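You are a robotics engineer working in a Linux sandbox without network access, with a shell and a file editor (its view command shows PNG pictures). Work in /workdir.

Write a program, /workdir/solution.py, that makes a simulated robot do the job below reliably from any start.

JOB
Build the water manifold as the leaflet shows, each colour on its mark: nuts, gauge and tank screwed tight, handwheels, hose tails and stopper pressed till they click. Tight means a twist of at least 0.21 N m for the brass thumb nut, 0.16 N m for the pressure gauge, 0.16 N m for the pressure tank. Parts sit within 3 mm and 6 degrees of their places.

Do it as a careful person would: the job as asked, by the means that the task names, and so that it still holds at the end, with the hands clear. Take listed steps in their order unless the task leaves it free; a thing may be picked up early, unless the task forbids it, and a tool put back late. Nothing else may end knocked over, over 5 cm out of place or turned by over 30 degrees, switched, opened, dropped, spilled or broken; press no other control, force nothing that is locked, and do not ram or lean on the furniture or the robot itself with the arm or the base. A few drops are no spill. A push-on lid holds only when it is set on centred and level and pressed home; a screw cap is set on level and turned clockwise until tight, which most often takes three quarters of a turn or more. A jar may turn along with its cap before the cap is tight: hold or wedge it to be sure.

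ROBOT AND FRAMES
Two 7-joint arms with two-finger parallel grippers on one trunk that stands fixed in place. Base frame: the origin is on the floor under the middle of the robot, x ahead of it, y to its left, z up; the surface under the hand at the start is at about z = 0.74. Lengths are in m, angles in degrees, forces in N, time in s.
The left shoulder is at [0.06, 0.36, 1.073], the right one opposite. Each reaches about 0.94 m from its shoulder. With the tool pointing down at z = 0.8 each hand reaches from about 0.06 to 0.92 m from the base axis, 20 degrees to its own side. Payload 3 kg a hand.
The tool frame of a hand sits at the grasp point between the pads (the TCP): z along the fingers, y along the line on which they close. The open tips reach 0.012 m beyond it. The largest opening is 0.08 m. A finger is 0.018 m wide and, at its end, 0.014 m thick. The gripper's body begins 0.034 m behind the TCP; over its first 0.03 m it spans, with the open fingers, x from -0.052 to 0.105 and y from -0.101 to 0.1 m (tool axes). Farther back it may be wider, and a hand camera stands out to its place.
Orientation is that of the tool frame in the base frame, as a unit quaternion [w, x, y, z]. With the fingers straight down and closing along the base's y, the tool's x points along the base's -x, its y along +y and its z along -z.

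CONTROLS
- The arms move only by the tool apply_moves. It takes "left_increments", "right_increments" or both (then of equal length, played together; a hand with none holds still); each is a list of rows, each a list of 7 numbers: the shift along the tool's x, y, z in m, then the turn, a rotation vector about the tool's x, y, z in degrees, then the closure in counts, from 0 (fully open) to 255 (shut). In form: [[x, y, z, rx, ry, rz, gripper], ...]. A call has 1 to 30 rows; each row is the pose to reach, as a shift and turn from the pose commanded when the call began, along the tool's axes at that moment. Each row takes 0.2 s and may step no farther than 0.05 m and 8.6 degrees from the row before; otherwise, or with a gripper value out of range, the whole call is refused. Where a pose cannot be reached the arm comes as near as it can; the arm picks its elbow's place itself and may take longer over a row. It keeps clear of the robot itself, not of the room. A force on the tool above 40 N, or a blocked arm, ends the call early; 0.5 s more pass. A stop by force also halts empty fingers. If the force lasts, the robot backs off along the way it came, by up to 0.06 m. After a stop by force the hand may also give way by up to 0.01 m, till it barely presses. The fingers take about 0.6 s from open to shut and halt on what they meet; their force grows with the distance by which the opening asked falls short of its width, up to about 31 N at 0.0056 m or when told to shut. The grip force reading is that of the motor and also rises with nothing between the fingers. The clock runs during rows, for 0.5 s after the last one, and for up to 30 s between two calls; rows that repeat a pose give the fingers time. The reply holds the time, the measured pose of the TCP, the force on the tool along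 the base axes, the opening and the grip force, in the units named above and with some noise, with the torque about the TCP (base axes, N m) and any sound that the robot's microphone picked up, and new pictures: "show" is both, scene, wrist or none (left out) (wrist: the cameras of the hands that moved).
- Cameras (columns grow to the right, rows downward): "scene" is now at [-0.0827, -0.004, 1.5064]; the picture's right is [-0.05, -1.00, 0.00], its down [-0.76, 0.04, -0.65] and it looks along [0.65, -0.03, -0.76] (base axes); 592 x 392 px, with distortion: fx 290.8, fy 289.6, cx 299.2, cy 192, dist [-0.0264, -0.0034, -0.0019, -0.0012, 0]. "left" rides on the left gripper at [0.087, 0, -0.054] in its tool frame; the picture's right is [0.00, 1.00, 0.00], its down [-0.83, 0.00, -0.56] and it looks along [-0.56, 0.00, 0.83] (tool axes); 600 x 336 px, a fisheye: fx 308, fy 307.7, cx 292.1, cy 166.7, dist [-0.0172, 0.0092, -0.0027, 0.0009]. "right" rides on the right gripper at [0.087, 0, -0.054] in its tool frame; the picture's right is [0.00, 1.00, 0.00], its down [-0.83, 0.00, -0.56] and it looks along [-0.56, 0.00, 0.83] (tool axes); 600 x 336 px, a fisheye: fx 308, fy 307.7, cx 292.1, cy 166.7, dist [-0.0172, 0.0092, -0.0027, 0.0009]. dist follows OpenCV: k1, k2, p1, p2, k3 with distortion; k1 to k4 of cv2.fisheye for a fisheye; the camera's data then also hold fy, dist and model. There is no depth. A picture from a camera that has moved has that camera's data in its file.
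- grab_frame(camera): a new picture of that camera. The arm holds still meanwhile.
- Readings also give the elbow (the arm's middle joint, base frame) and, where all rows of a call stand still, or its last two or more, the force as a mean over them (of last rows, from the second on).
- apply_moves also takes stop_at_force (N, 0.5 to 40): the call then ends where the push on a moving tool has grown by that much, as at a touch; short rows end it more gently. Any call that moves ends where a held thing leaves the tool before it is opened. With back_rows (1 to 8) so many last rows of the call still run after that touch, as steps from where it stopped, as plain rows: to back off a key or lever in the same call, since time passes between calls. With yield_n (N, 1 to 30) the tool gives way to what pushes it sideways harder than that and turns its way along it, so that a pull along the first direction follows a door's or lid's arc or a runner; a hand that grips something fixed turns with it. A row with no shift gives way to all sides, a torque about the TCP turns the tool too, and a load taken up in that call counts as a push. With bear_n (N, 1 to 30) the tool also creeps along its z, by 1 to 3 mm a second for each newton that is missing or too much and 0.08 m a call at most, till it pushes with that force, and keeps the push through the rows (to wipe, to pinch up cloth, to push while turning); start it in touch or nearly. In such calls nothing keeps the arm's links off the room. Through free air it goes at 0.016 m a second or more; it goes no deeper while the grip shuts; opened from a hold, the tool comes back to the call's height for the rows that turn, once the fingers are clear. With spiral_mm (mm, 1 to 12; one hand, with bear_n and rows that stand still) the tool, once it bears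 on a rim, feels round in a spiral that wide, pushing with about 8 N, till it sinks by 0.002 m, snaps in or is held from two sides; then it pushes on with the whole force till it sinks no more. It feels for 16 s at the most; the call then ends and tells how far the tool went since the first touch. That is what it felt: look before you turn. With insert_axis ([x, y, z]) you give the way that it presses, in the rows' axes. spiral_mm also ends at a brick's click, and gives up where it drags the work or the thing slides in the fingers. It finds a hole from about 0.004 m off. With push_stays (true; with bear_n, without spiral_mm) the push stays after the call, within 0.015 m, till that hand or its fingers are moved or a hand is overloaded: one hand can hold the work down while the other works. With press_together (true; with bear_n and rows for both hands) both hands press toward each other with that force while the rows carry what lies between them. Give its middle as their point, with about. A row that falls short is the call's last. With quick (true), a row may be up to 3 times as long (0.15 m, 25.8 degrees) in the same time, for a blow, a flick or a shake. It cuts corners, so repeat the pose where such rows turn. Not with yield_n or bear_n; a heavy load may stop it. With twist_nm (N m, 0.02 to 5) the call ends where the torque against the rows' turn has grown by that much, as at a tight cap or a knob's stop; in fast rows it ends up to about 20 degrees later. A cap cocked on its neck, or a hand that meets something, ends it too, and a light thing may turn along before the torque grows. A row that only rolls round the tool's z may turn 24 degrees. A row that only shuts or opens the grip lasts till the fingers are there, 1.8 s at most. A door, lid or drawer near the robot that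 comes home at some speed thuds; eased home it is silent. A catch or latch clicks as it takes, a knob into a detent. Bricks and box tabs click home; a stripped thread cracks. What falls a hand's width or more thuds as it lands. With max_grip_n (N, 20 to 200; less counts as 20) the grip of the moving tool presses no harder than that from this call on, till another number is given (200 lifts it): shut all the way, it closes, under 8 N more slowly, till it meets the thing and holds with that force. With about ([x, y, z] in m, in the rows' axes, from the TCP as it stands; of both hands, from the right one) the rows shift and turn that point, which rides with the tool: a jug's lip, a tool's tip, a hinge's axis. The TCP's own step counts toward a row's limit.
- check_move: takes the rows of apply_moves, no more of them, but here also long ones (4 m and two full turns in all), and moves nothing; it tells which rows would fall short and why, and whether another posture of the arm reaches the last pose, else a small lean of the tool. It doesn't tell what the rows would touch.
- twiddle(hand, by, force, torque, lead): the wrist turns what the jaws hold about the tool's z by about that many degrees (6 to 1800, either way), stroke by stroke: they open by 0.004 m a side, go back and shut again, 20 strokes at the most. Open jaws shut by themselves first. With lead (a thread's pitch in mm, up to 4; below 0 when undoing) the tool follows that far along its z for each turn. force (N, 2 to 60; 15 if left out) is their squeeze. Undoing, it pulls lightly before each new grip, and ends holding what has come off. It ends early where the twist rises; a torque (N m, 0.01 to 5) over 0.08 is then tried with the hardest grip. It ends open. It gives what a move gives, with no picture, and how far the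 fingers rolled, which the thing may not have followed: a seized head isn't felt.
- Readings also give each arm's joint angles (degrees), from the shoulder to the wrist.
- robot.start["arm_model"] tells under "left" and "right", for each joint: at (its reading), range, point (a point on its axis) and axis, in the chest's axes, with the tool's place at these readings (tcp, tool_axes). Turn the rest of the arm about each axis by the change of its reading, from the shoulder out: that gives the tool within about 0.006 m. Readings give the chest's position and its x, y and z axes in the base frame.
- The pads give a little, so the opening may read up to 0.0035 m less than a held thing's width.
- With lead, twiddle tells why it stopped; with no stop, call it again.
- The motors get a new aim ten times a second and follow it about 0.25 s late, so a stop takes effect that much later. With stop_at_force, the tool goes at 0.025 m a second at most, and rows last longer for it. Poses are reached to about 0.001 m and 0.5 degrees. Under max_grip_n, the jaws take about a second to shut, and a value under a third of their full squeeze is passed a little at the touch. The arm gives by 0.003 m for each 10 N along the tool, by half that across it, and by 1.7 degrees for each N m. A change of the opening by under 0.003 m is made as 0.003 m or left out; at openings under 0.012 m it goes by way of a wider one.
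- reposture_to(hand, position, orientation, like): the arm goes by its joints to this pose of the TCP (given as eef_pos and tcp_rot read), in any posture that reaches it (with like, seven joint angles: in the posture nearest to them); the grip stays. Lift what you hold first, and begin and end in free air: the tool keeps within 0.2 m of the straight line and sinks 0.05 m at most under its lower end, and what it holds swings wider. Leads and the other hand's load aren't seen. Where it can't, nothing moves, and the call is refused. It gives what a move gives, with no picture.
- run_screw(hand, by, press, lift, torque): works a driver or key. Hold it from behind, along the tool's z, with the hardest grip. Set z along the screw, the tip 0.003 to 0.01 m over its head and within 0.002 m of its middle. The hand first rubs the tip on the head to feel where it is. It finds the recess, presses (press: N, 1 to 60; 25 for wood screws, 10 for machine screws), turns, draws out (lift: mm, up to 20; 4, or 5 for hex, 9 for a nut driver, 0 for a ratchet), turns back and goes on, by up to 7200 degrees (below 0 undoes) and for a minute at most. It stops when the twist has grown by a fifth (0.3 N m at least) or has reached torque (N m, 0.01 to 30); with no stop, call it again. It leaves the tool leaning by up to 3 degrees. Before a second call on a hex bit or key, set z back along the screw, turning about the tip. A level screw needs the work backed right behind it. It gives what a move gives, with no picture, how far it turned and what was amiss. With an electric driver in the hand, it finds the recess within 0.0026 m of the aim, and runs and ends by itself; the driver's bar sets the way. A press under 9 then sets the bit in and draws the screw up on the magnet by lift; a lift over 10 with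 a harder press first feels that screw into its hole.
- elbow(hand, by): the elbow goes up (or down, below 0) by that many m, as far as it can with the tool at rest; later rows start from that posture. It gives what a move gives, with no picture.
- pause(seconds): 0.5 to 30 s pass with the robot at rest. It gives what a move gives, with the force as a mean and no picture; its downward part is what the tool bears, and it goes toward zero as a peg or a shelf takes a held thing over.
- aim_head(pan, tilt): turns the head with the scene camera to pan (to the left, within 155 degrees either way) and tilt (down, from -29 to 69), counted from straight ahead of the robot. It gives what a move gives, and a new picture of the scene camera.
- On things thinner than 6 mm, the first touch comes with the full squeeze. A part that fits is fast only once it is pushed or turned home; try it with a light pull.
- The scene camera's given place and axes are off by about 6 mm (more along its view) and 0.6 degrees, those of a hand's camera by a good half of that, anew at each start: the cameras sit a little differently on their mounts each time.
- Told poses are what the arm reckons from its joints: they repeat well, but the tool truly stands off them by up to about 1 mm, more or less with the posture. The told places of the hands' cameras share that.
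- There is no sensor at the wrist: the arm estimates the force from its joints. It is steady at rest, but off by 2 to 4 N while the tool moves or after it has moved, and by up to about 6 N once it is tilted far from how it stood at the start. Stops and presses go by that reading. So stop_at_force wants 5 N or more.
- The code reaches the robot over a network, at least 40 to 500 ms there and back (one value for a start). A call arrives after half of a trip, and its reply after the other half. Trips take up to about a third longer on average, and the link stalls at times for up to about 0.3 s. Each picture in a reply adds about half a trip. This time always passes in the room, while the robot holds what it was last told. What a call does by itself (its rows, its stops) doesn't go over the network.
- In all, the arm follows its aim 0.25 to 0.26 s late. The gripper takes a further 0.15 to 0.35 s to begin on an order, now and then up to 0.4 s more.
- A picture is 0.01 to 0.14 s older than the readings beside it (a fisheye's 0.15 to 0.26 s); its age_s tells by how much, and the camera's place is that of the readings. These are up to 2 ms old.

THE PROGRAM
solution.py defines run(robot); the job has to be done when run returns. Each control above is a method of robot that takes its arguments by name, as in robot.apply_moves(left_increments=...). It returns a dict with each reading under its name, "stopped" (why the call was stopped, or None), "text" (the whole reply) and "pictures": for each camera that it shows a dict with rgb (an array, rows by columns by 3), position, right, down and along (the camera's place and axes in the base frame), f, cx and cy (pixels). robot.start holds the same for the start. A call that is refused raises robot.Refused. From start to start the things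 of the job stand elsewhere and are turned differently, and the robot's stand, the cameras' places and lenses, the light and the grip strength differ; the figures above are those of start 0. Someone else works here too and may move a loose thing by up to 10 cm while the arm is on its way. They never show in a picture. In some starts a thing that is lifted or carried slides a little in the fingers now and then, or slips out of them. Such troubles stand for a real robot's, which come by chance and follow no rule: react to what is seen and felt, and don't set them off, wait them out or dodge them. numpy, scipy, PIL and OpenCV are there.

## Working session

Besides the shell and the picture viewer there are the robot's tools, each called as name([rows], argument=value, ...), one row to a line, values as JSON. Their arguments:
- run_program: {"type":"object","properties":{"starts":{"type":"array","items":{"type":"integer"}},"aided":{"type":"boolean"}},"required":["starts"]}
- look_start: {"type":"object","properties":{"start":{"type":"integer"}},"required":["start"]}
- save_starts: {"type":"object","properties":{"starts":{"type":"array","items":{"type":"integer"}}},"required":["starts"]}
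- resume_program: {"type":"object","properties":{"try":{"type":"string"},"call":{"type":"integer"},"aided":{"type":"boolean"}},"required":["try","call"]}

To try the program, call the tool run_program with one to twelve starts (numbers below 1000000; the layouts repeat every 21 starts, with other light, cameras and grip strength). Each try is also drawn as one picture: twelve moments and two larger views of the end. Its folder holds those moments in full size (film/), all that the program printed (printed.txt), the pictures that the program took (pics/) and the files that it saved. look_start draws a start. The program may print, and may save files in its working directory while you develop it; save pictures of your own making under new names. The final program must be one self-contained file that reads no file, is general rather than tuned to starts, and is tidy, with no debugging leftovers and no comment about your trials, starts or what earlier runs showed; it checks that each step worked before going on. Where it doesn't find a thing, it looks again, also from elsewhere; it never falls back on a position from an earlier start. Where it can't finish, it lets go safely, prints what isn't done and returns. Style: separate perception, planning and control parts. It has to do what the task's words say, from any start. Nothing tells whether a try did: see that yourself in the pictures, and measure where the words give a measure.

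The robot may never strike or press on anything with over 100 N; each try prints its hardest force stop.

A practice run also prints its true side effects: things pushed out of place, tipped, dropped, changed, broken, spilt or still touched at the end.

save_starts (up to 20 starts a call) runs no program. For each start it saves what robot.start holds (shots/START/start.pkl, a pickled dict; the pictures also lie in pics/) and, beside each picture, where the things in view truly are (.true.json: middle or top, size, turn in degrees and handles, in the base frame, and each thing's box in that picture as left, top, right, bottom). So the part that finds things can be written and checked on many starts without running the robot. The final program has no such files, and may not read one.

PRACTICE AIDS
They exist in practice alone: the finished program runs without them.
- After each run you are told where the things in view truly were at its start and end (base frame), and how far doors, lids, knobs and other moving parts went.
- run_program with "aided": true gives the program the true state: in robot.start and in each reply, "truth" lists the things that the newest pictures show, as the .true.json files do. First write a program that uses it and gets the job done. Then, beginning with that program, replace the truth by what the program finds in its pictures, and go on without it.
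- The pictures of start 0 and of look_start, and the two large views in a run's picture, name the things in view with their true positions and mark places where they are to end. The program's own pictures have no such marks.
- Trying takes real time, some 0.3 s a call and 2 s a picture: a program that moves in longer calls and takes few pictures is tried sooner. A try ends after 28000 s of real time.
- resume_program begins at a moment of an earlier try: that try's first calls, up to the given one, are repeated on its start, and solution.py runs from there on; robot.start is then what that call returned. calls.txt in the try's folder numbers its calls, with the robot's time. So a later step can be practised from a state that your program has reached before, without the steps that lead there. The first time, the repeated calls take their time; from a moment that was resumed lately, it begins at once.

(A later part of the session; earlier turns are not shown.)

```bash
cd /workdir; cat dev/debug.py; ls runs/023_start28; cat dev/src/50_planning.py
```

```text
# ---- development only
import pickle, time, io, os, traceback
T0 = time.time()
NOW = [0.0, 0]
np.set_printoptions(precision=2, suppress=True, linewidth=220)
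def say(*a):
    with open('log.txt', 'a') as f: print('%4d %5.0f' % (NOW[1], NOW[0]), *a, file=f)
SKIP = ('hardest press', 'left_', 'right_', 'time_s', 'chest', 'head pan', 'left joints allow', 'right joints allow', 'stops so far', '{', 'stopped', 'truth')
TRUTH = [None]
def log_call(control, a, r):
    NOW[0] = r['time_s']; NOW[1] += 1
    if r.get('truth'): TRUTH[0] = r['truth']
    k = a.get('hand') or ('left' if 'left_increments' in a else 'right')
    ex = [l[:160] for l in r['text'].split('\n') if l and not l.startswith(SKIP)]
    opts = {x: y for x, y in a.items() if 'incr' not in x and x not in ('show', 'hand', 'insert_axis')}
    R = Rotation.from_quat(np.roll(r[k + '_tcp_rot'], -1)).as_matrix()
    with open('calls.log', 'a') as f:
        print(NOW[1], r['time_s'], round(time.time() - T0), k[0], control, len(a.get(k + '_increments', [])), opts, r[k + '_eef_pos'], 'spin %.1f tilt %.1f' % (spin_of(R), angle_between(R[:, 2], -UP)), 'gap', r[k + '_finger_gap'], 'F', r[k + '_wrist_force'], 'T', r[k + '_wrist_torque'], 'q', r[k + '_joint angles'], 'elb', r[k + '_elbow'], (r['stopped'] or '')[:140], ex, file=f)
    if ex or (r['stopped'] and 'as much as was asked' not in r['stopped']): say('   >', control, opts, (r['stopped'] or '')[:140], ex)
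def log_check(rows, r):
    NOW[1] += 1
    if any('fall short' in k for k in r): say('   check:', r['text'][:400].replace('\n', ' | '))
def describe(a):
    return '%s %s (%.3f %.3f %.3f) spin %.0f tilt %.0f open %.0f cost %.0f' % (a.hand.side[0].upper(), a.body.kind.name + ' t%.0f y%.0f' % (a.body.tilt, heading(a.body.pose.z)) if a.body else '', *a.tool.p, spin_of(a.tool.R), slant_of(a.tool), a.opening * 1000, a.cost)
def _table():
    t = {'c:' + k: v for k, v in globals().items() if isinstance(v, type) and v.__module__ == Pose.__module__}
    t.update({'k:' + k.name: k for k in ROUND_PARTS + [PLATE, MARKS, BLOCK]}); t.update({'s:%d' % i: s for i, s in enumerate(SLOTS)}); return t
class _P(pickle.Pickler):
    def persistent_id(s, o):
        if hasattr(o, 'apply_moves') and not isinstance(o, type): return 'robot'
        return s.ids.get(id(o))
    def reducer_override(s, o):
        if isinstance(o, (View, Body)):
            return (object.__new__, (type(o),), {k: v for k, v in o.__dict__.items() if k not in ('odds', 'shades', 'open', 'skin')})
        return NotImplemented
def dumps(o, f):
    p = _P(f, 4); p.ids = {id(v): k for k, v in _table().items()}; p.dump(o)
def loads(f, robot=None):
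    u = type('U', (pickle.Unpickler,), {'persistent_load': lambda s, i: robot if i == 'robot' else _table()[i]})(f); return u.load()
def _lean(scene):
    s = Scene(scene.block, scene.board, scene.leaflet, list(scene.filled)); s.loose = [Body(b.kind, b.pose) for b in scene.loose]; return s
def keep(job, view, aim):
    with open('views.pkl', 'ab') as f:
        dumps(dict(call=NOW[1], where=traceback.extract_stack(limit=3)[0].name + '/' + traceback.extract_stack(limit=2)[0].name, view=view, scene=_lean(job.scene), loads={h.side: h.load for h in job.hands}, tools={h.side: h.tool for h in job.hands}, tool=aim and aim.tool, body=aim and aim.body, truth=TRUTH[0]), f)
def keep_survey(job, views):
    say('scene:', ' | '.join('%s %s t%.0f y%.0f' % (b.kind.name, (b.centre * 1000).round().astype(int), b.tilt, heading(b.pose.z)) for b in job.scene.loose), 'MISSING', [k.name for k in job.scene.missing()])
    with open('views.pkl', 'ab') as f: dumps(dict(call=NOW[1], where='survey', views=views, scene=_lean(job.scene), truth=TRUTH[0]), f)
def checkpoint(job, slot):
    say('=====', slot, 'real %.0f' % (time.time() - T0))
    reading = job.link.reading; job.link.reading = None
    with open('ckpt_%d.pkl' % NOW[1], 'wb') as f: dumps((job, NOW[1]), f)
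    job.link.reading = reading
    if STOP_AT and STOP_AT in slot.kind.name: raise Unfinished('stop')
def resume(job, robot):
    if not RESUME: return job
    with open(RESUME, 'rb') as f: job, NOW[1] = loads(f, robot)
    job.link.reading = robot.start; job.build = lambda: [(checkpoint(job, s), job.install(s)) for s in SLOTS if s not in job.done]
    return job
SETBACKS = [0]
def count_setback(setback):
    say('SETBACK', setback); SETBACKS[0] += 1
    if SETBACKS[0] > MAXSET: raise Unfinished('too many setbacks (dev)')
calls.log
calls.txt
ckpt_112.pkl
ckpt_128.pkl
ckpt_148.pkl
ckpt_46.pkl
ckpt_62.pkl
ckpt_97.pkl
film
film.png
log.txt
pics
printed.txt
solution.py
views.pkl


# ======================================================================================
# Planning: grips, hand-overs, resting places and routes (costs are in seconds)
# ======================================================================================

LEAST_ROOM, AMPLE_ROOM, TRAVEL_ROOM = 2 * MM, 7 * MM, 15 * MM
FENCE = 0.59               # how far the hands may go to either side of the board's middle
ARM_FENCE = 0.48           # and how far the elbows and wrists may
HOVER = 70 * MM
ROW_SHIFT, ROW_TURN, ROW_ROLL = 45 * MM, 8.0, 23.0
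FIRST_STROKE = 170         # degrees by which a tippy part is screwed in before the hand lets go
HAND_OVER_COST, SET_DOWN_COST = 20, 60

# By how many mm a grip is raised, by how many more the fingertips may be stopped by what lies beneath, and the cost.
GRIP_DEPTHS = ((0, 0, 0), (2, 0, 0.4), (4, 0, 1.6), (6, 0, 3.6), (7.5, 0, 5.6), (9, 0, 8), (9, 2.5, 70))
GRIP_SLACKS = ((16, 0), (9, 3), (5, 8))   # by how many mm the fingers open wider than the part, and the cost


@dataclass
class Load:
    """A held part: its pose in the tool frame, and its width between the fingers."""
    kind: Kind
    pose: Pose
    width: float

    @property
    def box(self):
        points = self.pose.apply(self.kind.skin)
        return np.column_stack([points.min(0), points.max(0)])[None]


@dataclass
class Aim:
    """A pose for a hand and the opening of its fingers there."""
    hand: "Hand"
    tool: Pose
    opening: float
    cost: float = 0.0
    load: Load = None          # what the hand will hold once it shuts there
    body: Body = None          # the loose part that this is

    def dearer(self, cost, **changes):
        return replace(self, cost=self.cost + cost, **changes)


def cheapest(aims):
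    return min(filter(None, aims), key=lambda aim: aim.cost, default=None)


def swept_hand(opening):
    """The room that the hand needs to come and go along its own axis."""
    boxes = hand_boxes(opening)
    boxes[:, 2, 0] = boxes[:, 2, 0].min() - HOVER
    return boxes


def gripping_hand(width, opening):
    """The boxes of an open hand, and those of its fingers when they are shut on this width."""
    return np.vstack([hand_boxes(width)[:FINGER_BOXES], hand_boxes(opening)])


@cache
def hand_skin(width, opening):
    return np.vstack([cuboid(GREY, *box / MM, spacing=5 if i < 2 * FINGER_BOXES else 12).skin
                      for i, box in enumerate(gripping_hand(width, opening))])


def box_distance(points, boxes):
    """The least distance between the points and the boxes; zero if a point lies inside."""
    squares = np.zeros((len(boxes), len(points)))
    for values, (low, high) in zip(points.T, boxes.transpose(1, 2, 0)[..., None]):
        squares += (values - np.minimum(np.maximum(values, low), high)) ** 2
    return np.sqrt(squares.min(initial=1))


class Obstacles:
    """Everything on the bench, as points."""

    def __init__(self, scene, *without):
        self.scene = scene
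        self.points = np.vstack([body.skin for body in scene.bodies(*without) + [Body(BOARD_RIM, scene.board)]])

    def room(self, tool, boxes):
        """How far boxes in the tool frame stay off everything. The floor is known best, so its gap counts more."""
        corners = tool.apply(box_corners(boxes).reshape(-1, 3))
        fenced = corners[(corners[:, 2] < 1.05) | (np.abs(corners[:, 1]) > 0.55)]
        bounds = min((corners[:, 2] - self.scene.floor(corners)).min(), FENCE - np.abs(self.scene.board.local(fenced)[:, 0]).max(initial=0))
        if bounds < 0:
            return bounds
        near = ((self.points > corners.min(0) - TRAVEL_ROOM) & (self.points < corners.max(0) + TRAVEL_ROOM)).all(1)
        return min(3 * bounds, box_distance(tool.local(self.points[near]), boxes), TRAVEL_ROOM)


def lies_on(upper, lower):
    if norm(upper.centre - lower.centre) > upper.kind.radius + lower.kind.radius:
        return False
    above, below = np.nonzero(cdist(upper.skin[:, :2], lower.skin[:, :2]) < 2 * MM)
    return len(above) > 20 and (upper.skin[above, 2] - lower.skin[below, 2]).mean() > 4 * MM


def plate_grips(pose):
    for roll, shift in itertools.product((0, -7, 7, -12, 12), (0, -52, 52)):
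        yield pose.apply([shift * MM, 0, 6 * MM]), turn(pose.x, roll) @ -pose.z, turn(pose.x, roll) @ pose.y, 32


def side_grips(body):
    pose = body.pose
    beneath = swing(UP, pose.z) @ AHEAD if body.tilt % 180 < 1 else unit(pose.z[2] * pose.z - UP)
    for azimuth in range(0, 360, 15):
        closing = np.cross(pose.z, turn(pose.z, azimuth) @ beneath)
        for height, width, slants in body.kind.grips:
            for slant in {*slants, np.clip(round(body.tilt), min(slants), max(slants))}:
                yield pose.p + height * MM * pose.z, turn(closing, -slant) @ -pose.z, closing, width


def end_grips(body):
    if body.kind.flat_ends and 50 < body.tilt < 130:
        axis = body.pose.z
        closing = unit(axis * [1, 1, 0]) if abs(axis[2]) < 0.25 else axis
        for roll, aside in itertools.product(range(-45, 46, 15), (0, -4, 4)):
            pointing = turn(closing, roll) @ unit(closing[2] * closing - UP)
            place = body.centre + aside * MM * np.cross(closing, pointing)
            yield place, pointing, closing, body.kind.length / MM + 15 * norm(closing - axis)


def grip_poses(body):
    """Poses of a hand that could take the body from above, with the width between its fingers."""
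    grips = plate_grips(body.pose) if body.kind is PLATE else [*side_grips(body), *end_grips(body)]
    return [(Pose(place, axes_from(pointing, sign * closing)), width * MM)
            for place, pointing, closing, width in grips if -pointing[2] > np.cos(np.radians(50)) for sign in (1, -1)]


def ways_to_rest(load):
    """The load resting at the origin on a level top, in each way that keeps the hand clear of that top."""
    axis, corners = tool_axes() @ load.pose.z, box_corners(hand_boxes(load.width + 10 * MM)).reshape(-1, 3)
    bodies = [resting(load.kind, swing(axis, turn(UP, heading(axis)) @ turn(LEFT, tilt) @ UP) @ tool_axes() @ load.pose.R, (0, 0), 0)
              for tilt in load.kind.rests if abs(angle_between(axis, UP) - tilt) < 48]
    return [body for body in bodies if body.pose.apply(load.pose.local(corners))[:, 2].min() > 0]


def pinches_cleanly(load):
    """Whether only the pads meet the part when the hand shuts on it."""
    points = load.pose.apply(load.kind.skin)
    return box_distance(points, swept_hand(load.width + 2 * MM)) > 0


def pushes(body):
    """Points on the axis of a loose part and level directions in which it could be pushed there."""
    directions = [turn(UP, heading(body.pose.z) + angle) @ AHEAD for angle in (0, 90, 180, 270)]
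    ends = body.pose.apply([[0, 0, 0.13 * body.kind.length], [0, 0, 0.87 * body.kind.length]]) if 50 < body.tilt < 130 else ()
    return [*((body.centre, direction) for direction in directions), *itertools.product(ends, directions[1::2])]


def pushed(body, point, shift):
    """Where the part ends up as a point on its axis is pushed along; its other end trails behind."""
    arm = 2 * (point - body.centre)
    swivel = heading(arm + shift) - heading(arm) if norm(arm) > MM else 0
    return Body(body.kind, body.pose.turned(turn(UP, swivel), point).shifted(shift))


def fingertip_poses(body, point, direction):
    """Poses of a shut hand whose tips stand just behind the part, ready for a push."""
    local = flat_pose(point, heading(direction)).local(body.skin)
    tips = point + (local[np.abs(local[:, 1]) < 15 * MM, 0].min() - 20 * MM) * direction
    tips[2] = max(min(point[2], body.centre[2]) - 5 * MM, body.skin[:, 2].min() + 4 * MM)
    leaning = [turn(turn(UP, azimuth) @ direction, 15) @ -UP for azimuth in range(0, 360, 45)]
    return [Pose(tips, tool_axes(heading(direction) + spin, pointing)).backed(FINGER_REACH)
            for spin in range(0, 360, 90) for pointing in [-UP, *leaning]]


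def slant_of(tool):
    return angle_between(tool.z, -UP)


def opening_for(width, slack):
    return min(width + slack, WIDEST_OPENING)


def leg(start, goal, spin_change):
    """Rows from one pose to another, with the spare spin as a quick roll half-way."""
    spin, tilt = spin_of(start.R), 1.3 * angle_between(start.z, goal.z)
    count = 2 * int(np.ceil(max(norm(goal.p - start.p) / ROW_SHIFT, tilt / (0.8 * ROW_TURN), 1) / 2))
    limit = count * 0.8 * (ROW_TURN - tilt / count)
    roll = spin_change - np.clip(spin_change, -limit, limit)
    rolls = int(np.ceil(abs(roll) / ROW_ROLL))
    stations = [(t, 0) for t in range(1, count // 2 + 1)] + [(count // 2, i / rolls) for i in range(1, rolls + 1)] \
        + [(t, 1) for t in range(count // 2 + 1, count + 1)]
    return [Pose(start.p + (goal.p - start.p) * t / count,
                 tool_axes(spin + (spin_change - roll) * t / count + roll * rolled, start.z + (goal.z - start.z) * t / count))
            for t, rolled in stations]


def line(start, goal, step=ROW_SHIFT):
    """Rows straight from one pose to a near one."""
    rotation = Rotation.from_matrix(goal.R @ start.R.T).as_rotvec()
    count = int(np.ceil(max(norm(goal.p - start.p) / step, np.degrees(norm(rotation)) / ROW_TURN, 1)))
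    return [start.turned(spun(t * rotation)).shifted(t * (goal.p - start.p)) for t in np.arange(1, count + 1) / count]


def outer_boxes(hand):
    return np.vstack([hand_boxes(hand.gap), *([hand.load.box] if hand.load else [])])


def route(hand, goal, obstacles=None):
    """Rows that take a hand to the goal, as low over the obstacles as is safe; None if there is no way."""
    start, boxes = hand.tool, outer_boxes(hand)
    if start.is_near(goal, 20 * MM, 20):
        return line(start, goal)
    spin_change = hand.chain.spin_change(hand.joints, start, goal)
    best, best_room = None, LEAST_ROOM
    for level in min(start.p[2], goal.p[2]) + np.arange(0, 0.25, 0.02):
        first, last = (pose.shifted(UP * max(level - pose.p[2], 0)) for pose in (start, goal))
        across = leg(first, last, spin_change)
        room = min(obstacles.room(pose, boxes) for pose in halved([first] + across)) if obstacles else TRAVEL_ROOM
        if room > best_room:
            rise, descent = (line(a, b) if norm(a.p - b.p) else [] for a, b in ((start, first), (last, goal)))
            best, best_room = rise + across + descent, room
        if room >= TRAVEL_ROOM:
            break
    return best


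def halved(poses):
    """The poses, and those half-way between them."""
< truncated lines 304-360 >
...0, 0.26, 0), (0, 0.06, BLOCK_TOP, 80, 0.28, 10),
                (0, 0.04, BLOCK_TOP, 0, 0.22, 25), (-0.13, 0.05, BOARD_TOP, 0, 0.28, 25), (-0.10, 0.32, BOARD_TOP, 0, 0.28, 25),
                (0.04, 0.32, BOARD_TOP, 0, 0.28, 10), (0.17, 0.32, BOARD_TOP, 0, 0.3, 0), (0.18, 0.08, BOARD_TOP, 0, 0.3, 0)]
    return [viewpoint(hand, np.array([block.p[0] + x, block.p[1] + side * (y + aside), z]), side * spin, distance, lean)
            for x, y, z, spin, distance, lean in stations]


class Planner:
    """Chooses the next pose from the state of the scene and the hands."""

    def __init__(self, scene, hands):
        self.scene, self.hands = scene, hands
        self.refused, self.onward_costs = [], {}

    def start_afresh(self):
        self.refused, self.onward_costs = [], {}

    def refuse(self, aim):
        """Keeps later plans away from a pose that did not work."""
        self.refused.append(aim)
        self.onward_costs = {}

    def other(self, hand):
        return self.hands[1 - self.hands.index(hand)]

    def slot_for(self, kind):
        return next(slot for slot in SLOTS if slot.kind is kind and slot not in self.scene.filled)

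    def within_reach(self, aims):
        """The aims that their hands can take, each with the cost of getting there."""
        found = []
        for hand in self.hands:
            own = [aim for aim in aims if aim.hand is hand
                   and not any(bad.hand is hand and bad.tool.is_near(aim.tool, 25 * MM, 10) for bad in self.refused)]
            if own:
                now, joints_now = hand.tool, hand.joints
                joints_there, solved_there = hand.chain.solve([aim.tool for aim in own])
                solved_there &= ~sticks_out(hand, joints_there, self.scene)
                for aim, there, joints, short in zip(own, solved_there, *hand.chain.solve([aim.tool.backed(HOVER) for aim in own])):
                    wrist = aim.tool.backed(0.2).p
                    crossing = max(-hand.outward * wrist[1], -hand.outward * aim.tool.p[1] - 0.08)
                    cramping = 0.32 - norm((wrist - hand.chain.shoulder)[:2])
                    if there and short and wrist[0] > 0.2 and cramping < 0.04 and crossing < 0.28:
                        travel = 3 * norm(aim.tool.p - now.p) + 0.6 * abs(joints[6] - joints_now[6])
                        found.append(aim.dearer(travel + slant_of(aim.tool) / 5 + 30 * max(crossing, 0) + 200 * max(cramping, 0)))
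        return sorted(found, key=lambda aim: aim.cost)

    @staticmethod
    def with_room(aim, obstacles, short=0.0):
        """The aim with a cost for its lack of room, or None if it has too little; the hand may stop a little short."""
        room = obstacles.room(aim.tool.shifted(short * UP), swept_hand(aim.opening))
        return aim.dearer(1.5 * max(AMPLE_ROOM - room, 0) / MM) if room >= LEAST_ROOM else None

    def best(self, aims, complete):
        """The cheapest of the aims once `complete` has added what else each costs, or has ruled it out."""
        best = None
        for aim in self.within_reach(aims):
            if best and aim.cost >= best.cost:
                break
            best = cheapest([best, complete(aim)])
        return best

    def fetch(self, kind):
        """The grip on a part of this kind, or else on a part that is in the way of one; None if there is neither."""
        wanted = [body for body in self.scene.loose if body.kind is kind]
        if aim := cheapest(self.grip(body) for body in wanted):
            return aim
        for body in wanted:
            distances = {other: cdist(body.skin[::9], other.skin[::9]).min() for other in self.scene.loose if other is not body}
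            near = sorted((other for other in distances if distances[other] < 0.12), key=distances.get)
            for away in [[other] for other in near] + [near]:
                if self.grip(body, away) and (aim := cheapest(self.grip(other, wanted=False) for other in away)):
                    return aim
        return None

    def grip(self, body, away=(), wanted=True):
        """The best grip on a loose part, as if the parts `away` were gone; a wanted one should lead on to its slot."""
        if any(lies_on(other, body) for other in self.scene.loose if other is not body and other not in away):
            return None
        obstacles, slot = Obstacles(self.scene, body, *away), self.slot_for(body.kind)
        carrying = 10 * norm(slot.pose(self.scene.block, 0).p - body.centre)

        def complete(aim):
            choices = []
            for (back, short, cost), (slack, extra) in itertools.product(GRIP_DEPTHS, GRIP_SLACKS):
                if not choices or choices[-1].cost > aim.cost + cost + extra:
                    tool, width = aim.tool.shifted(back * MM * unit(UP - aim.tool.y[2] * aim.tool.y)), aim.opening
                    load = Load(body.kind, tool.inverse() @ body.pose, width)
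                    choice = aim.dearer(cost + extra, tool=tool, load=load, opening=opening_for(width, slack * MM))
                    choice = self.with_room(choice, obstacles, short * MM)
                    shut = tool.shifted(short * MM * UP), hand_boxes(width)[:FINGER_BOXES]
                    if choice and pinches_cleanly(load) and obstacles.room(*shut) > MM:
                        choices.append(cheapest(choices + [choice]))
            return choices[-1].dearer(self.onward_cost(aim.hand, choices[-1].load) if wanted else 0) if choices else None

        return self.best([Aim(hand, tool, width, carrying + 800 * max(norm((tool.p - body.centre)[:2]) - 0.03, 0), body=body)
                          for tool, width in grip_poses(body) for hand in self.hands], complete)

    def nudge(self, body):
        """The aims between which shut fingertips push a cramped part to where it can be gripped, or None."""
        everything, others = Obstacles(self.scene), Obstacles(self.scene, body)
        standing = others.points[(others.points[:, 2] > BOARD_TOP + MM) & (norm(others.points - body.centre) < 0.3)]
        choices = []
        for distance, (point, direction) in itertools.product((0.05, 0.08, 0.12, 0.18), pushes(body)):
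            shifts = np.linspace(0, distance, 6)[:, None] * direction
            way = [pushed(body, point, shift) for shift in shifts]
            gaps = [cdist(step.skin[::4], standing).min(initial=1) for step in way]
            if min(gaps) < min(gaps[0] - MM, 5 * MM) or not self.scene.in_zone(way[-1].centre):
                continue

            def end_of(aim):
                return replace(aim, tool=aim.tool.shifted(shifts[-1] + 8 * MM * direction), body=way[-1])

            def complete(aim):
                clear = all(self.with_room(replace(aim, tool=aim.tool.shifted(shift)), others) for shift in shifts)
                return self.with_room(aim, everything) if clear and self.within_reach([end_of(aim)]) else None

            aim = self.best([Aim(hand, tool, 0, body=body) for tool in fingertip_poses(body, point, direction) for hand in self.hands], complete)
            if aim and (grip := self.grip(way[-1], [body], wanted=False)):
                choices.append((grip.cost + aim.cost / 2 + 100 * distance, aim, end_of(aim)))
        return min(choices, key=lambda choice: choice[0])[1:] if choices else None

    def onward_cost(self, hand, load):
        """What it takes to get a part from this grip into its slot."""
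        key = (hand, load.kind, *np.round(np.r_[load.pose.p / (4 * MM), 8 * load.pose.z]).astype(int))
        if key not in self.onward_costs:
            if seating := self.seating(hand, load):
                self.onward_costs[key] = slant_of(seating.tool) / 3
            elif meeting := self.hand_over(hand, load):
                self.onward_costs[key] = HAND_OVER_COST + meeting[1].cost
            else:
                self.onward_costs[key] = SET_DOWN_COST if ways_to_rest(load) else 3 * SET_DOWN_COST
        return self.onward_costs[key]

    def seating(self, hand, load):
        """The pose in which the hand has put its load into the slot, or None."""
        kind = load.kind
        if angle_between(load.pose.z, -UP) > (8 if kind.is_tippy else 32):
            return None
        seat, obstacles = self.slot_for(kind).pose(self.scene.block, kind.entered), Obstacles(self.scene)
        aims = [Aim(hand, seat.turned(turn(UP, yaw)) @ load.pose.inverse(), opening_for(load.width, slack * MM), cost)
                for yaw in range(0, 360, 180 if kind is PLATE else 15) for slack, cost in ((14, 0), (7, 2))]

        def complete(aim):
            if kind.is_tippy and hand.chain.roll_range(hand.chain.solve([aim.tool])[0][0])[1] < FIRST_STROKE:
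                return None
            sight = marks_in_sight(hand, over_slot(aim.tool, kind), self.scene.block)
            return self.with_room(aim.dearer(4 / 2 ** sight), obstacles, 2 * MM)

        return self.best(aims, complete)

    def taking_poses(self, load):
        """Poses in the holder's tool frame in which the other hand can take the load by its head, with their cost."""
        height, width, _ = load.kind.grips[0]
        axis = load.pose.z
        across = np.cross(axis, UP) if 20 < angle_between(axis, UP) < 160 else LEFT
        holder = np.vstack([hand_boxes(load.width)[:FINGER_BOXES], swept_hand(opening_for(load.width, 10 * MM))])
        opening = opening_for(width * MM, 14 * MM)
        for azimuth in (0, 180, 90, 270):
            for back in np.arange(0, min(load.kind.length + 4 * MM - height * MM, 7 * MM), 3 * MM):
                tool = Pose(load.pose.p + (height * MM + back) * axis, axes_from(-axis, turn(axis, azimuth) @ across))
                room = box_distance(tool.apply(hand_skin(width * MM, opening)), holder)
                if room >= 1.5 * LEAST_ROOM:
                    yield tool, opening, Load(load.kind, tool.inverse() @ load.pose, width * MM), (back + 2 * max(AMPLE_ROOM - room, 0)) / MM
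                if room >= AMPLE_ROOM:
                    break

    def hand_over(self, giver, load):
        """The aims of both hands at which the other takes the load so that it can seat it, or None."""
        if load.kind is PLATE or angle_between(load.pose.z, -UP) < 60:
            return None
        taker, obstacles, pairs = self.other(giver), Obstacles(self.scene), []
        for relative, opening, taken, cost in self.taking_poses(load):
            if not self.seating(taker, taken):
                continue
            onward = UP - relative.z
            below = np.cross(onward, UP + relative.z if norm(UP + relative.z) > 0.3 else AHEAD)
            for x, z, twist in itertools.product((0, 0.08), (0.95, 1.0, 1.05), (0, -30, 30, 90, -90, 180)):
                toward = -giver.outward * LEFT
                axes = axes_from(toward, turn(toward, twist) @ np.cross(toward, -UP)) @ axes_from(onward, below).T
                tool = Pose([np.clip(self.scene.board.p[0] - 0.07, 0.42, 0.5) + x, 0, z], axes)
                extra = cost + 40 * (x + z - 0.95) + abs(twist) / 15
                pairs.append((Aim(giver, tool, opening_for(load.width, 10 * MM), extra), Aim(taker, tool @ relative, opening, extra, taken)))
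        in_reach = {aim.tool for aim in self.within_reach([aim for pair in pairs for aim in pair])}
        for give, take in sorted(pairs, key=lambda pair: pair[0].cost):
            poses = ((give.tool, np.vstack([swept_hand(give.opening), load.box])), (take.tool, swept_hand(take.opening)))
            if {give.tool, take.tool} <= in_reach and all(obstacles.room(*pose) >= TRAVEL_ROOM for pose in poses):
                return give, take
        return None

    def resting_place(self, hand, load):
        """The pose in which the hand has set its load down on a free spot from which it can go on, or None."""
        scene, kind, obstacles = self.scene, load.kind, Obstacles(self.scene)
        others = np.array([body.centre for body in scene.loose] + [scene.block.p])
        grid = scene.board.apply([[x * MM, y * MM, 0] for x in range(-390, 391, 30) for y in range(-130, 131, 26)])
        ways = [flat_pose((0, 0, 0), spin) @ body.pose for body in ways_to_rest(load) for spin in range(0, 360, 45)]
        aims, grip = [], load.pose.inverse()
        for spot in grid[(cdist(grid[:, :2], obstacles.points[obstacles.points[:, 2] > BOARD_TOP + MM, :2][::5]).min(1) > 0.03)]:
            crowding = 60 * (np.maximum(0.13 - norm(others - spot), 0).sum() + max(abs(spot[1]) - 0.18, 0))
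            for way in ways:
                body = Body(kind, way.shifted(spot))
                aims.append(Aim(hand, body.pose @ grip, opening_for(load.width, 10 * MM), crowding + 30 * (body.tilt > 170), body=body))
        trials = itertools.count()

        def complete(aim):
            around = box_distance(aim.body.pose.local(obstacles.points), np.column_stack([kind.skin.min(0), kind.skin.max(0)])[None])
            if around < AMPLE_ROOM or not self.with_room(aim, obstacles, MM):
                return None
            aim = aim.dearer(max(TRAVEL_ROOM - around, 0) / MM)
            return aim if next(trials) > 150 or self.leads_on(aim.body, obstacles) else aim.dearer(SET_DOWN_COST)

        return self.best(aims, complete)

    def leads_on(self, body, obstacles):
        """Whether a nearly upright hand can take the part in a grip that leads on to its slot."""
        aims = [Aim(hand, tool, opening_for(width, 16 * MM), load=Load(body.kind, tool.inverse() @ body.pose, width))
                for tool, width in grip_poses(body) if slant_of(tool) < 12 for hand in self.hands]
        return any(self.with_room(aim, obstacles, 8 * MM) and self.onward_cost(aim.hand, aim.load) < SET_DOWN_COST
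                   for aim in self.within_reach(aims))

    def over(self, slot, height, opening):
        """An upright hand over the slot, with its TCP at this height over the block, or None."""
        spot, obstacles = slot.pose(self.scene.block, height).p, Obstacles(self.scene, slot)
        aims = [Aim(hand, Pose(spot, tool_axes(spin)), opening, 20 * norm(hand.tool.p - spot)) for hand in self.hands for spin in range(0, 360, 10)]
        return self.best(aims, lambda aim: self.with_room(aim, obstacles))

    def lookouts(self, spot):
        """Aims of an empty hand that show a spot from its left and from its right."""
        obstacles, aims, spot = Obstacles(self.scene), [], np.r_[spot[:2], BOARD_TOP]
        for offset in (0.07, -0.07):
            choices = [Aim(hand, viewpoint(hand, spot + offset * LEFT, spin, distance, lean), hand.gap, (25 - lean) / 2 + abs(spin) / 20)
                       for hand in self.hands if not hand.load and (not aims or hand is aims[0].hand)
                       for spin, distance, lean in itertools.product((0, -45, 45), (0.24, 0.29), (20, 10, 0))]
            aim = self.best(choices, lambda aim: aim if obstacles.room(aim.tool, hand_boxes(aim.opening)) >= TRAVEL_ROOM else None)
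            aims += [aim] if aim else []
        return aims
```

```bash
cd /workdir; sed -n 222,290p dev/src/50_planning.py; tail -25 runs/023_start28/calls.txt | cut -c1-200; grep -n "check:" runs/023_start28/log.txt | cut -c1-400 | tail; grep -n -B6 -A8 SETBACK runs/023_start25/log.txt | cut -c1-300
```

```text
def halved(poses):
    """The poses, and those half-way between them."""
    return poses + [Pose((a.p + b.p) / 2, axes_from(a.z + b.z, a.y + b.y)) for a, b in zip(poses, poses[1:])]


def sticks_out(hand, joints, scene):
    """For rows of joint angles, whether the elbow or the wrist is too far out to the side."""
    lateral = hand.outward * (hand.chain.forward(joints)[3][..., 1] - scene.board.p[1])
    return lateral[:, 3:6].max(1) > np.maximum(ARM_FENCE, lateral[:, 0] + 0.05)


def keeps_posture(hand, poses, scene):
    """Whether the arm follows the poses within its range, with its elbow kept in, and does not end up twisted."""
    path = hand.chain.track(hand.joints, poses)
    spare = np.minimum(path - hand.chain.range[:, 0], hand.chain.range[:, 1] - path).min()
    return spare > np.radians(2) and abs(path[-1, 2]) < np.radians(45) and not (scene and sticks_out(hand, path, scene).any())


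def aloft(hand, pose):
    """The pose, raised so far that the arm may go by its joints there."""
    return pose.shifted(UP * max(0.96 + (hand.load.kind.radius if hand.load else 0) - pose.p[2], 0))


def swings_clear(hand, joints, obstacles):
    """Whether the hand meets nothing while all joints turn evenly to these angles."""
    places, axes, _, _ = hand.chain.forward(np.linspace(hand.joints, joints, 16))
    return all(obstacles.room(Pose(p, R), outer_boxes(hand)) >= LEAST_ROOM for p, R in zip(places, axes))


def viewpoint(hand, target, spin, distance, lean):
    """The pose from which the hand's camera looks at the target; leaning makes it look more steeply."""
    axes = tool_axes(spin, turn(UP, spin) @ turn(LEFT, lean) @ -UP)
    return Pose(target - axes @ hand.camera.apply([0, 0, distance]), axes)


def over_slot(tool, kind):
    """The pose from which a hand looks at its load and the slot, before it goes down to this pose."""
    return tool.shifted((kind.touch - kind.entered + 22 * MM) * UP)


def marks_in_sight(hand, tool, block):
    """How many of the marks that the plate leaves bare the hand's camera would see."""
    marks = block.apply([[x * MM, TAIL_ROW * MM, 0] for x in (-END_X, *PORT_XS, END_X)])
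    right, down, along = (tool @ hand.camera).local(marks).T
    return ((np.abs(right) < 1.2 * along) & (-0.55 * along < down) & (down < 0.25 * along)).sum()


def parking_pose(hand):
    return Pose([0.54, 0.4 * hand.outward, 1.22], tool_axes(-20 * hand.outward))


def overview_pose(hand, attempt):
    return Pose([0.4 + 0.05 * (attempt % 2), (0.15 - 0.1 * (attempt % 3)) * hand.outward, 1.06], tool_axes())


def survey_poses(hand, block, attempt):
    """Poses that show the block from several sides, and then the hand's half of the bench."""
    side, aside = hand.outward, (0, 0.04, -0.04)[attempt % 3]
    stations = [(-0.01, 0, BLOCK_TOP, 0, 0.28, 0), (0, 0.02, BLOCK_TOP, -80, 0.26, 0), (0, 0.06, BLOCK_TOP, 80, 0.28, 10),
                (0, 0.04, BLOCK_TOP, 0, 0.22, 25), (-0.13, 0.05, BOARD_TOP, 0, 0.28, 25), (-0.10, 0.32, BOARD_TOP, 0, 0.28, 25),
                (0.04, 0.32, BOARD_TOP, 0, 0.28, 10), (0.17, 0.32, BOARD_TOP, 0, 0.3, 0), (0.18, 0.08, BOARD_TOP, 0, 0.3, 0)]
    return [viewpoint(hand, np.array([block.p[0] + x, block.p[1] + side * (y + aside), z]), side * spin, distance, lean)
            for x, y, z, spin, distance, lean in stations]


class Planner:
    """Chooses the next pose from the state of the scene and the hands."""
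137 253.6 s apply_moves
138 255.0 s apply_moves
139 255.3 s check_move
140 257.3 s apply_moves
141 259.1 s apply_moves
142 260.9 s apply_moves
143 262.6 s apply_moves
144 263.7 s apply_moves
145 268.3 s apply_moves
146 269.9 s apply_moves
147 270.2 s check_move
148 271.6 s apply_moves
149 276.3 s check_move
150 279.3 s apply_moves
151 279.5 s check_move
152 283.0 s apply_moves
153 286.3 s apply_moves
154 291.1 s apply_moves
155 295.4 s apply_moves
156 300.3 s apply_moves
157 304.5 s apply_moves
158 309.8 s apply_moves
159 314.7 s apply_moves
160 319.3 s apply_moves
161 323.7 s apply_moves
216- 393   922 press to -0.0 1
217- 394   923 ===== blue handwheel at -26 mm along the block real 1820
218- 394   923 aim R blue handwheel t36 y-176 (0.414 -0.410 0.762) spin 17 tilt 14 open 49 cost 21
219- 396   927 confirm blue handwheel ag 0.77 share 0.97 shift [-0.96 -0.03  0.  ]
220- 396   927 pick R blue handwheel t47 y179 (0.411 -0.413 0.766) spin 154 tilt 27 open 38 cost 47
221- 400   932    check: right hand would fall short: row 13 (row 13: joint 7 at its end (1 is at the shoulder); short by 0.001 m and 8.0 degrees; another posture of the arm reaches the last pose)
222: 400   932 SETBACK the arm cannot get there
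223- 401   934 aim R blue handwheel t47 y179 (0.411 -0.413 0.766) spin -26 tilt 27 open 38 cost 48
224- 404   939 confirm blue handwheel ag 0.71 share 0.96 shift [-0.14  0.12 -0.  ]
225- 404   939 pick R blue handwheel t44 y176 (0.411 -0.412 0.767) spin -29 tilt 25 open 42 cost 40
226- 409   950 aim R  (0.569 -0.080 0.848) spin 135 tilt 25 open 47 cost 7
227- 414   958 load blue handwheel firm 0.68 slid 0.41 ag 0.78 n 45 was [-3.52 -0.   20.49] [ 0.42 -0.   -0.91] is [-3.24  0.01 22.87] [ 0.27  0.07 -0.96]
228- 414   958 block ag 0.92 n 193 [ 0.56 -0.32 -0.18] -0.06
229- 415   960 load blue handwheel firm 0.43 slid 0.40 ag 0.75 n 45 was [-3.24  0.01 22.87] [ 0.27  0.07 -0.96] is [-2.85 -0.03 23.07] [ 0.26  0.08 -0.96]
230- 415   960 block ag 0.90 n 187 [-0.08 -0.11 -0.03] 0.01
--
239- 423   976    > apply_moves {'stop_at_force': 34} stopped in row 18 (right hand): the force on the tool changed by as much as was asked; the commanded pose now lies on the row's line, as far ['heard: snap']
240- 423   976 press to 0.1 1
241- 424   977 ===== red handwheel at +26 mm along the block real 1885
242- 424   977 aim L red handwheel t0 y127 (0.472 0.090 0.764) spin -60 tilt 0 open 49 cost 5
243- 428   986 confirm red handwheel ag 0.76 share 1.00 shift [ 0.75 -0.47  0.01]
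244- 428   986 pick L red handwheel t0 y-72 (0.473 0.089 0.764) spin -60 tilt 0 open 49 cost 3
245: 433   995 SETBACK the fingers missed the red handwheel
246- 438  1002 block ag 0.62 n 110 [ 0.81  0.34 -0.  ] 0.36
247- 438  1002 scene: pressure tank [ 741 -120  774] t91 y-129 | pressure gauge [719  87 774] t0 y-77 | red handwheel [446 284 758] t0 y29 | red handwheel [528 133 757] t0 y16 MISSING []
248- 438  1002 aim L red handwheel t0 y16 (0.528 0.133 0.764) spin -15 tilt 0 open 49 cost 4
249- 440  1007 confirm red handwheel ag 0.79 share 0.99 shift [-0.21  0.33  0.  ]
250- 440  1007 pick L red handwheel t0 y-39 (0.528 0.134 0.764) spin -15 tilt 0 open 49 cost 3
251- 446  1017 aim L  (0.574 -0.136 0.843) spin -41 tilt 0 open 47 cost 6
252- 448  1021 load red handwheel firm 0.37 slid 0.34 ag 0.81 n 52 was [-0.46 -0.   15.03] [-0.  0. -1.] is [-0.96 -1.36 14.6 ] [-0.01 -0.   -1.  ]
253- 448  1021 block ag 0.94 n 155 [-0.43  0.99  0.17] -0.26
```

```bash
cd /workdir; cat dev/src/10_geometry.py; cat dev/rv.py
```

```text
# ======================================================================================
# Geometry
# ======================================================================================

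AHEAD, LEFT, UP = np.eye(3)


def norm(vectors):
    return np.linalg.norm(vectors, axis=-1)


def unit(vectors):
    vectors = np.asarray(vectors, float)
    return vectors / (norm(vectors)[..., None] + 1e-12)


def wrap(degrees):
    return (degrees + 180) % 360 - 180


def angle_between(a, b):
    return np.degrees(np.arccos(np.clip(np.dot(unit(a), unit(b)), -1, 1)))


def heading(vector):
    return np.degrees(np.arctan2(vector[..., 1], vector[..., 0]))


def spun(rotation_vector):
    return Rotation.from_rotvec(rotation_vector).as_matrix()


def turn(axis, degrees):
    return spun(unit(axis) * np.radians(degrees))


def swing(a, b):
    """The shortest rotation that takes direction a to direction b."""
    axis = np.cross(a, b)
    if norm(axis) < 1e-9:
        axis = np.cross(a, LEFT if abs(a[1]) < 0.9 else AHEAD)
    return turn(axis, angle_between(a, b))


def axes_from(z, y):
    """Axes with the given z, and a y as near to the given one as can be."""
    z = unit(z)
    x = unit(np.cross(y, z))
    return np.column_stack([x, np.cross(z, x), z])


def tool_axes(spin=0.0, pointing=-UP):
    """Axes of a tool that points down, is spun about the vertical and then swung to `pointing`."""
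    return swing(-UP, pointing) @ turn(UP, spin) @ np.diag([-1.0, 1, -1])


def spin_of(axes):
    return heading(-swing(axes[:, 2], -UP) @ axes[:, 0])


class Pose:
    """A position p and axes R (as columns)."""

    def __init__(self, p=(0, 0, 0), R=np.eye(3)):
        self.p, self.R = np.array(p, float), np.array(R, float)
        self.x, self.y, self.z = self.R.T

    def __matmul__(self, other):
        return Pose(self.p + self.R @ other.p, self.R @ other.R)

    def inverse(self):
        return Pose(-self.p @ self.R, self.R.T)

    def apply(self, points):
        return np.asarray(points) @ self.R.T + self.p

    def local(self, points):
        return (np.asarray(points) - self.p) @ self.R

    def shifted(self, vector):
        return Pose(self.p + vector, self.R)

    def turned(self, rotation, about=None):
        about = self.p if about is None else about
        return Pose(about + rotation @ (self.p - about), rotation @ self.R)

    def backed(self, distance):
        return self.shifted(-distance * self.z)

    def is_near(self, other, distance, degrees):
        return norm(self.p - other.p) < distance and np.trace(self.R.T @ other.R) > 1 + 2 * np.cos(np.radians(degrees))


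def flat_pose(position, yaw):
    return Pose(position, turn(UP, yaw))


class Chain:
    """Kinematics of one arm, from the model that the robot gives."""

    MARGINS = np.radians([(5, -5), (5, -5), (5, -5), (23, 5), (12, -12), (6, -6), (16, -16)])

    def __init__(self, model, chest):
        self.rest = np.radians(model["at"])
        self.range = np.radians(model["range"])
        self.limits = self.range + self.MARGINS
        self.points = chest.apply(model["point"])
        self.axes = unit(np.array(model["axis"]) @ chest.R.T)
        self.tool = chest @ Pose(model["tcp"], np.transpose(model["tool_axes"]))
        self.shoulder = self.points[0]

    def forward(self, joints):
        """Tool position, tool axes, joint axes and joint points for rows of joint angles (rad)."""
        R, t = np.tile(np.eye(3), (len(joints), 1, 1)), np.zeros((len(joints), 3))
        axes, points = [], []
        for axis, point, change in zip(self.axes, self.points, (joints - self.rest).T):
            axes.append(R @ axis)
            points.append(R @ point + t)
            Q = spun(axes[-1] * change[:, None])
            R, t = Q @ R, np.einsum("nij,nj->ni", Q, t - points[-1]) + points[-1]
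        return R @ self.tool.p + t, R @ self.tool.R, np.stack(axes, 1), np.stack(points, 1)

    def solve(self, poses):
        """Elbow-up joint angles for each pose, and whether they lie safely within the limits."""
        goal_p, goal_R = np.array([pose.p for pose in poses]), np.array([pose.R for pose in poses])
        joints, free = np.tile(self.rest, (len(poses), 1)), [0, 1, 3, 4, 5]
        joints[:, 2] = 0
        joints[:, 0] = self.axes[0, 2] * np.radians(heading(goal_p - 0.2 * goal_R[..., 2] - self.shoulder))
        for _ in range(14):
            p, R, axes, points = self.forward(joints)
            miss = np.hstack([goal_p - p, 0.2 * (goal_R[..., 2] - R[..., 2])])
            J = np.concatenate([np.cross(axes, p[:, None] - points), 0.2 * np.cross(axes, R[:, None, :, 2])], 2)[:, free]
            step = np.linalg.solve(J @ J.transpose(0, 2, 1) + 2e-4 * np.eye(5), J @ miss[..., None])[..., 0]
            joints[:, free] += step / np.maximum(1, 2 * np.abs(step).max(1, keepdims=True))
        roll = np.arctan2((np.cross(R[..., 0], goal_R[..., 0]) * axes[:, 6]).sum(1), (R[..., 0] * goal_R[..., 0]).sum(1))
        middle = self.limits[6].mean()
        joints[:, 6] = middle + np.radians(wrap(np.degrees(joints[:, 6] + roll - middle)))
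        inside = (joints > self.limits[:, 0]) & (joints < self.limits[:, 1])
        return joints, inside.all(1) & (norm(miss) < 3 * MM)

    def track(self, joints, poses):
        """The joint angles along the poses as the arm takes them, which is with the least motion of its joints."""
        path = []
        for pose in poses:
            for _ in range(3):
                p, R, axes, points = (value[0] for value in self.forward(joints[None]))
                J = np.hstack([np.cross(axes, p - points), axes]).T
                miss = np.r_[pose.p - p, Rotation.from_matrix(pose.R @ R.T).as_rotvec()]
                joints = joints + J.T @ np.linalg.solve(J @ J.T + 1e-5 * np.eye(6), miss)
            path.append(joints)

    def spin_change(self, joints, start, goal):
        """The tool's spin from its present pose to a goal, the way round that the wrist's range allows."""
        senses = np.array([self.axes[0, 2], -np.sign(self.axes[6] @ self.tool.z)])
        rough = np.degrees(senses @ (self.solve([goal])[0][0] - joints)[[0, 6]] + self.axes[0, 2] * -joints[2])
        return rough + wrap(spin_of(goal.R) - spin_of(start.R) - rough)

    def roll_range(self, joints):
        """How far the wrist can still roll the tool about its z: backwards (negative) and forwards."""
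        return np.sort(np.degrees(self.limits[6] - joints[6]) * np.sign(self.axes[6] @ self.tool.z))

    def deflection(self, joints, offsets):
        """How far small offsets of the joints carry the tool from its told pose."""
        _, _, axes, points = self.forward(joints[None])
        return Pose(offsets @ np.cross(points[0], axes[0]), spun(offsets @ axes[0]))
exec(open('/workdir/dev/lib.py').read())
exec(open('/workdir/dev/debug.py').read().replace("def say(*a):","def _say(*a):").replace("def keep(","def _keep("))
def records(run):
    R=[]
    with open(glob.glob(f'/workdir/runs/{run}*/views.pkl')[0] if '_' not in run else f'/workdir/runs/{run}/views.pkl','rb') as f:
        while True:
            try: R.append(loads(f))
            except EOFError: break
    return R
def held(r): return [Body(l.kind,r['tools'][s]@l.pose) for s,l in r.get('loads',{}).items() if l]
def full(r,view=None,scale=1,extra=()):
    v=view or r['view']; S=r['scene']
    im=draw(v,[Body(MARKS,S.block)]+[S.installed(s) for s in S.filled]+S.loose+held(r)+list(extra),215/v.white.mean(),scale)
    cv2.putText(im,'%d %s'%(r['call'],r['where']),(5,15),0,0.5,(255,255,255),1); return im
if __name__=='__main__':
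    R=records(sys.argv[1]); want=[int(a) for a in sys.argv[2:]]
    if not want: print([(r['call'],r['where']) for r in R])
    else: sheet([full(r,v) for r in R if r['call'] in want for v in r.get('views',[r.get('view')])],'/workdir/v/a.png',2 if len(want)<5 else 3)
```

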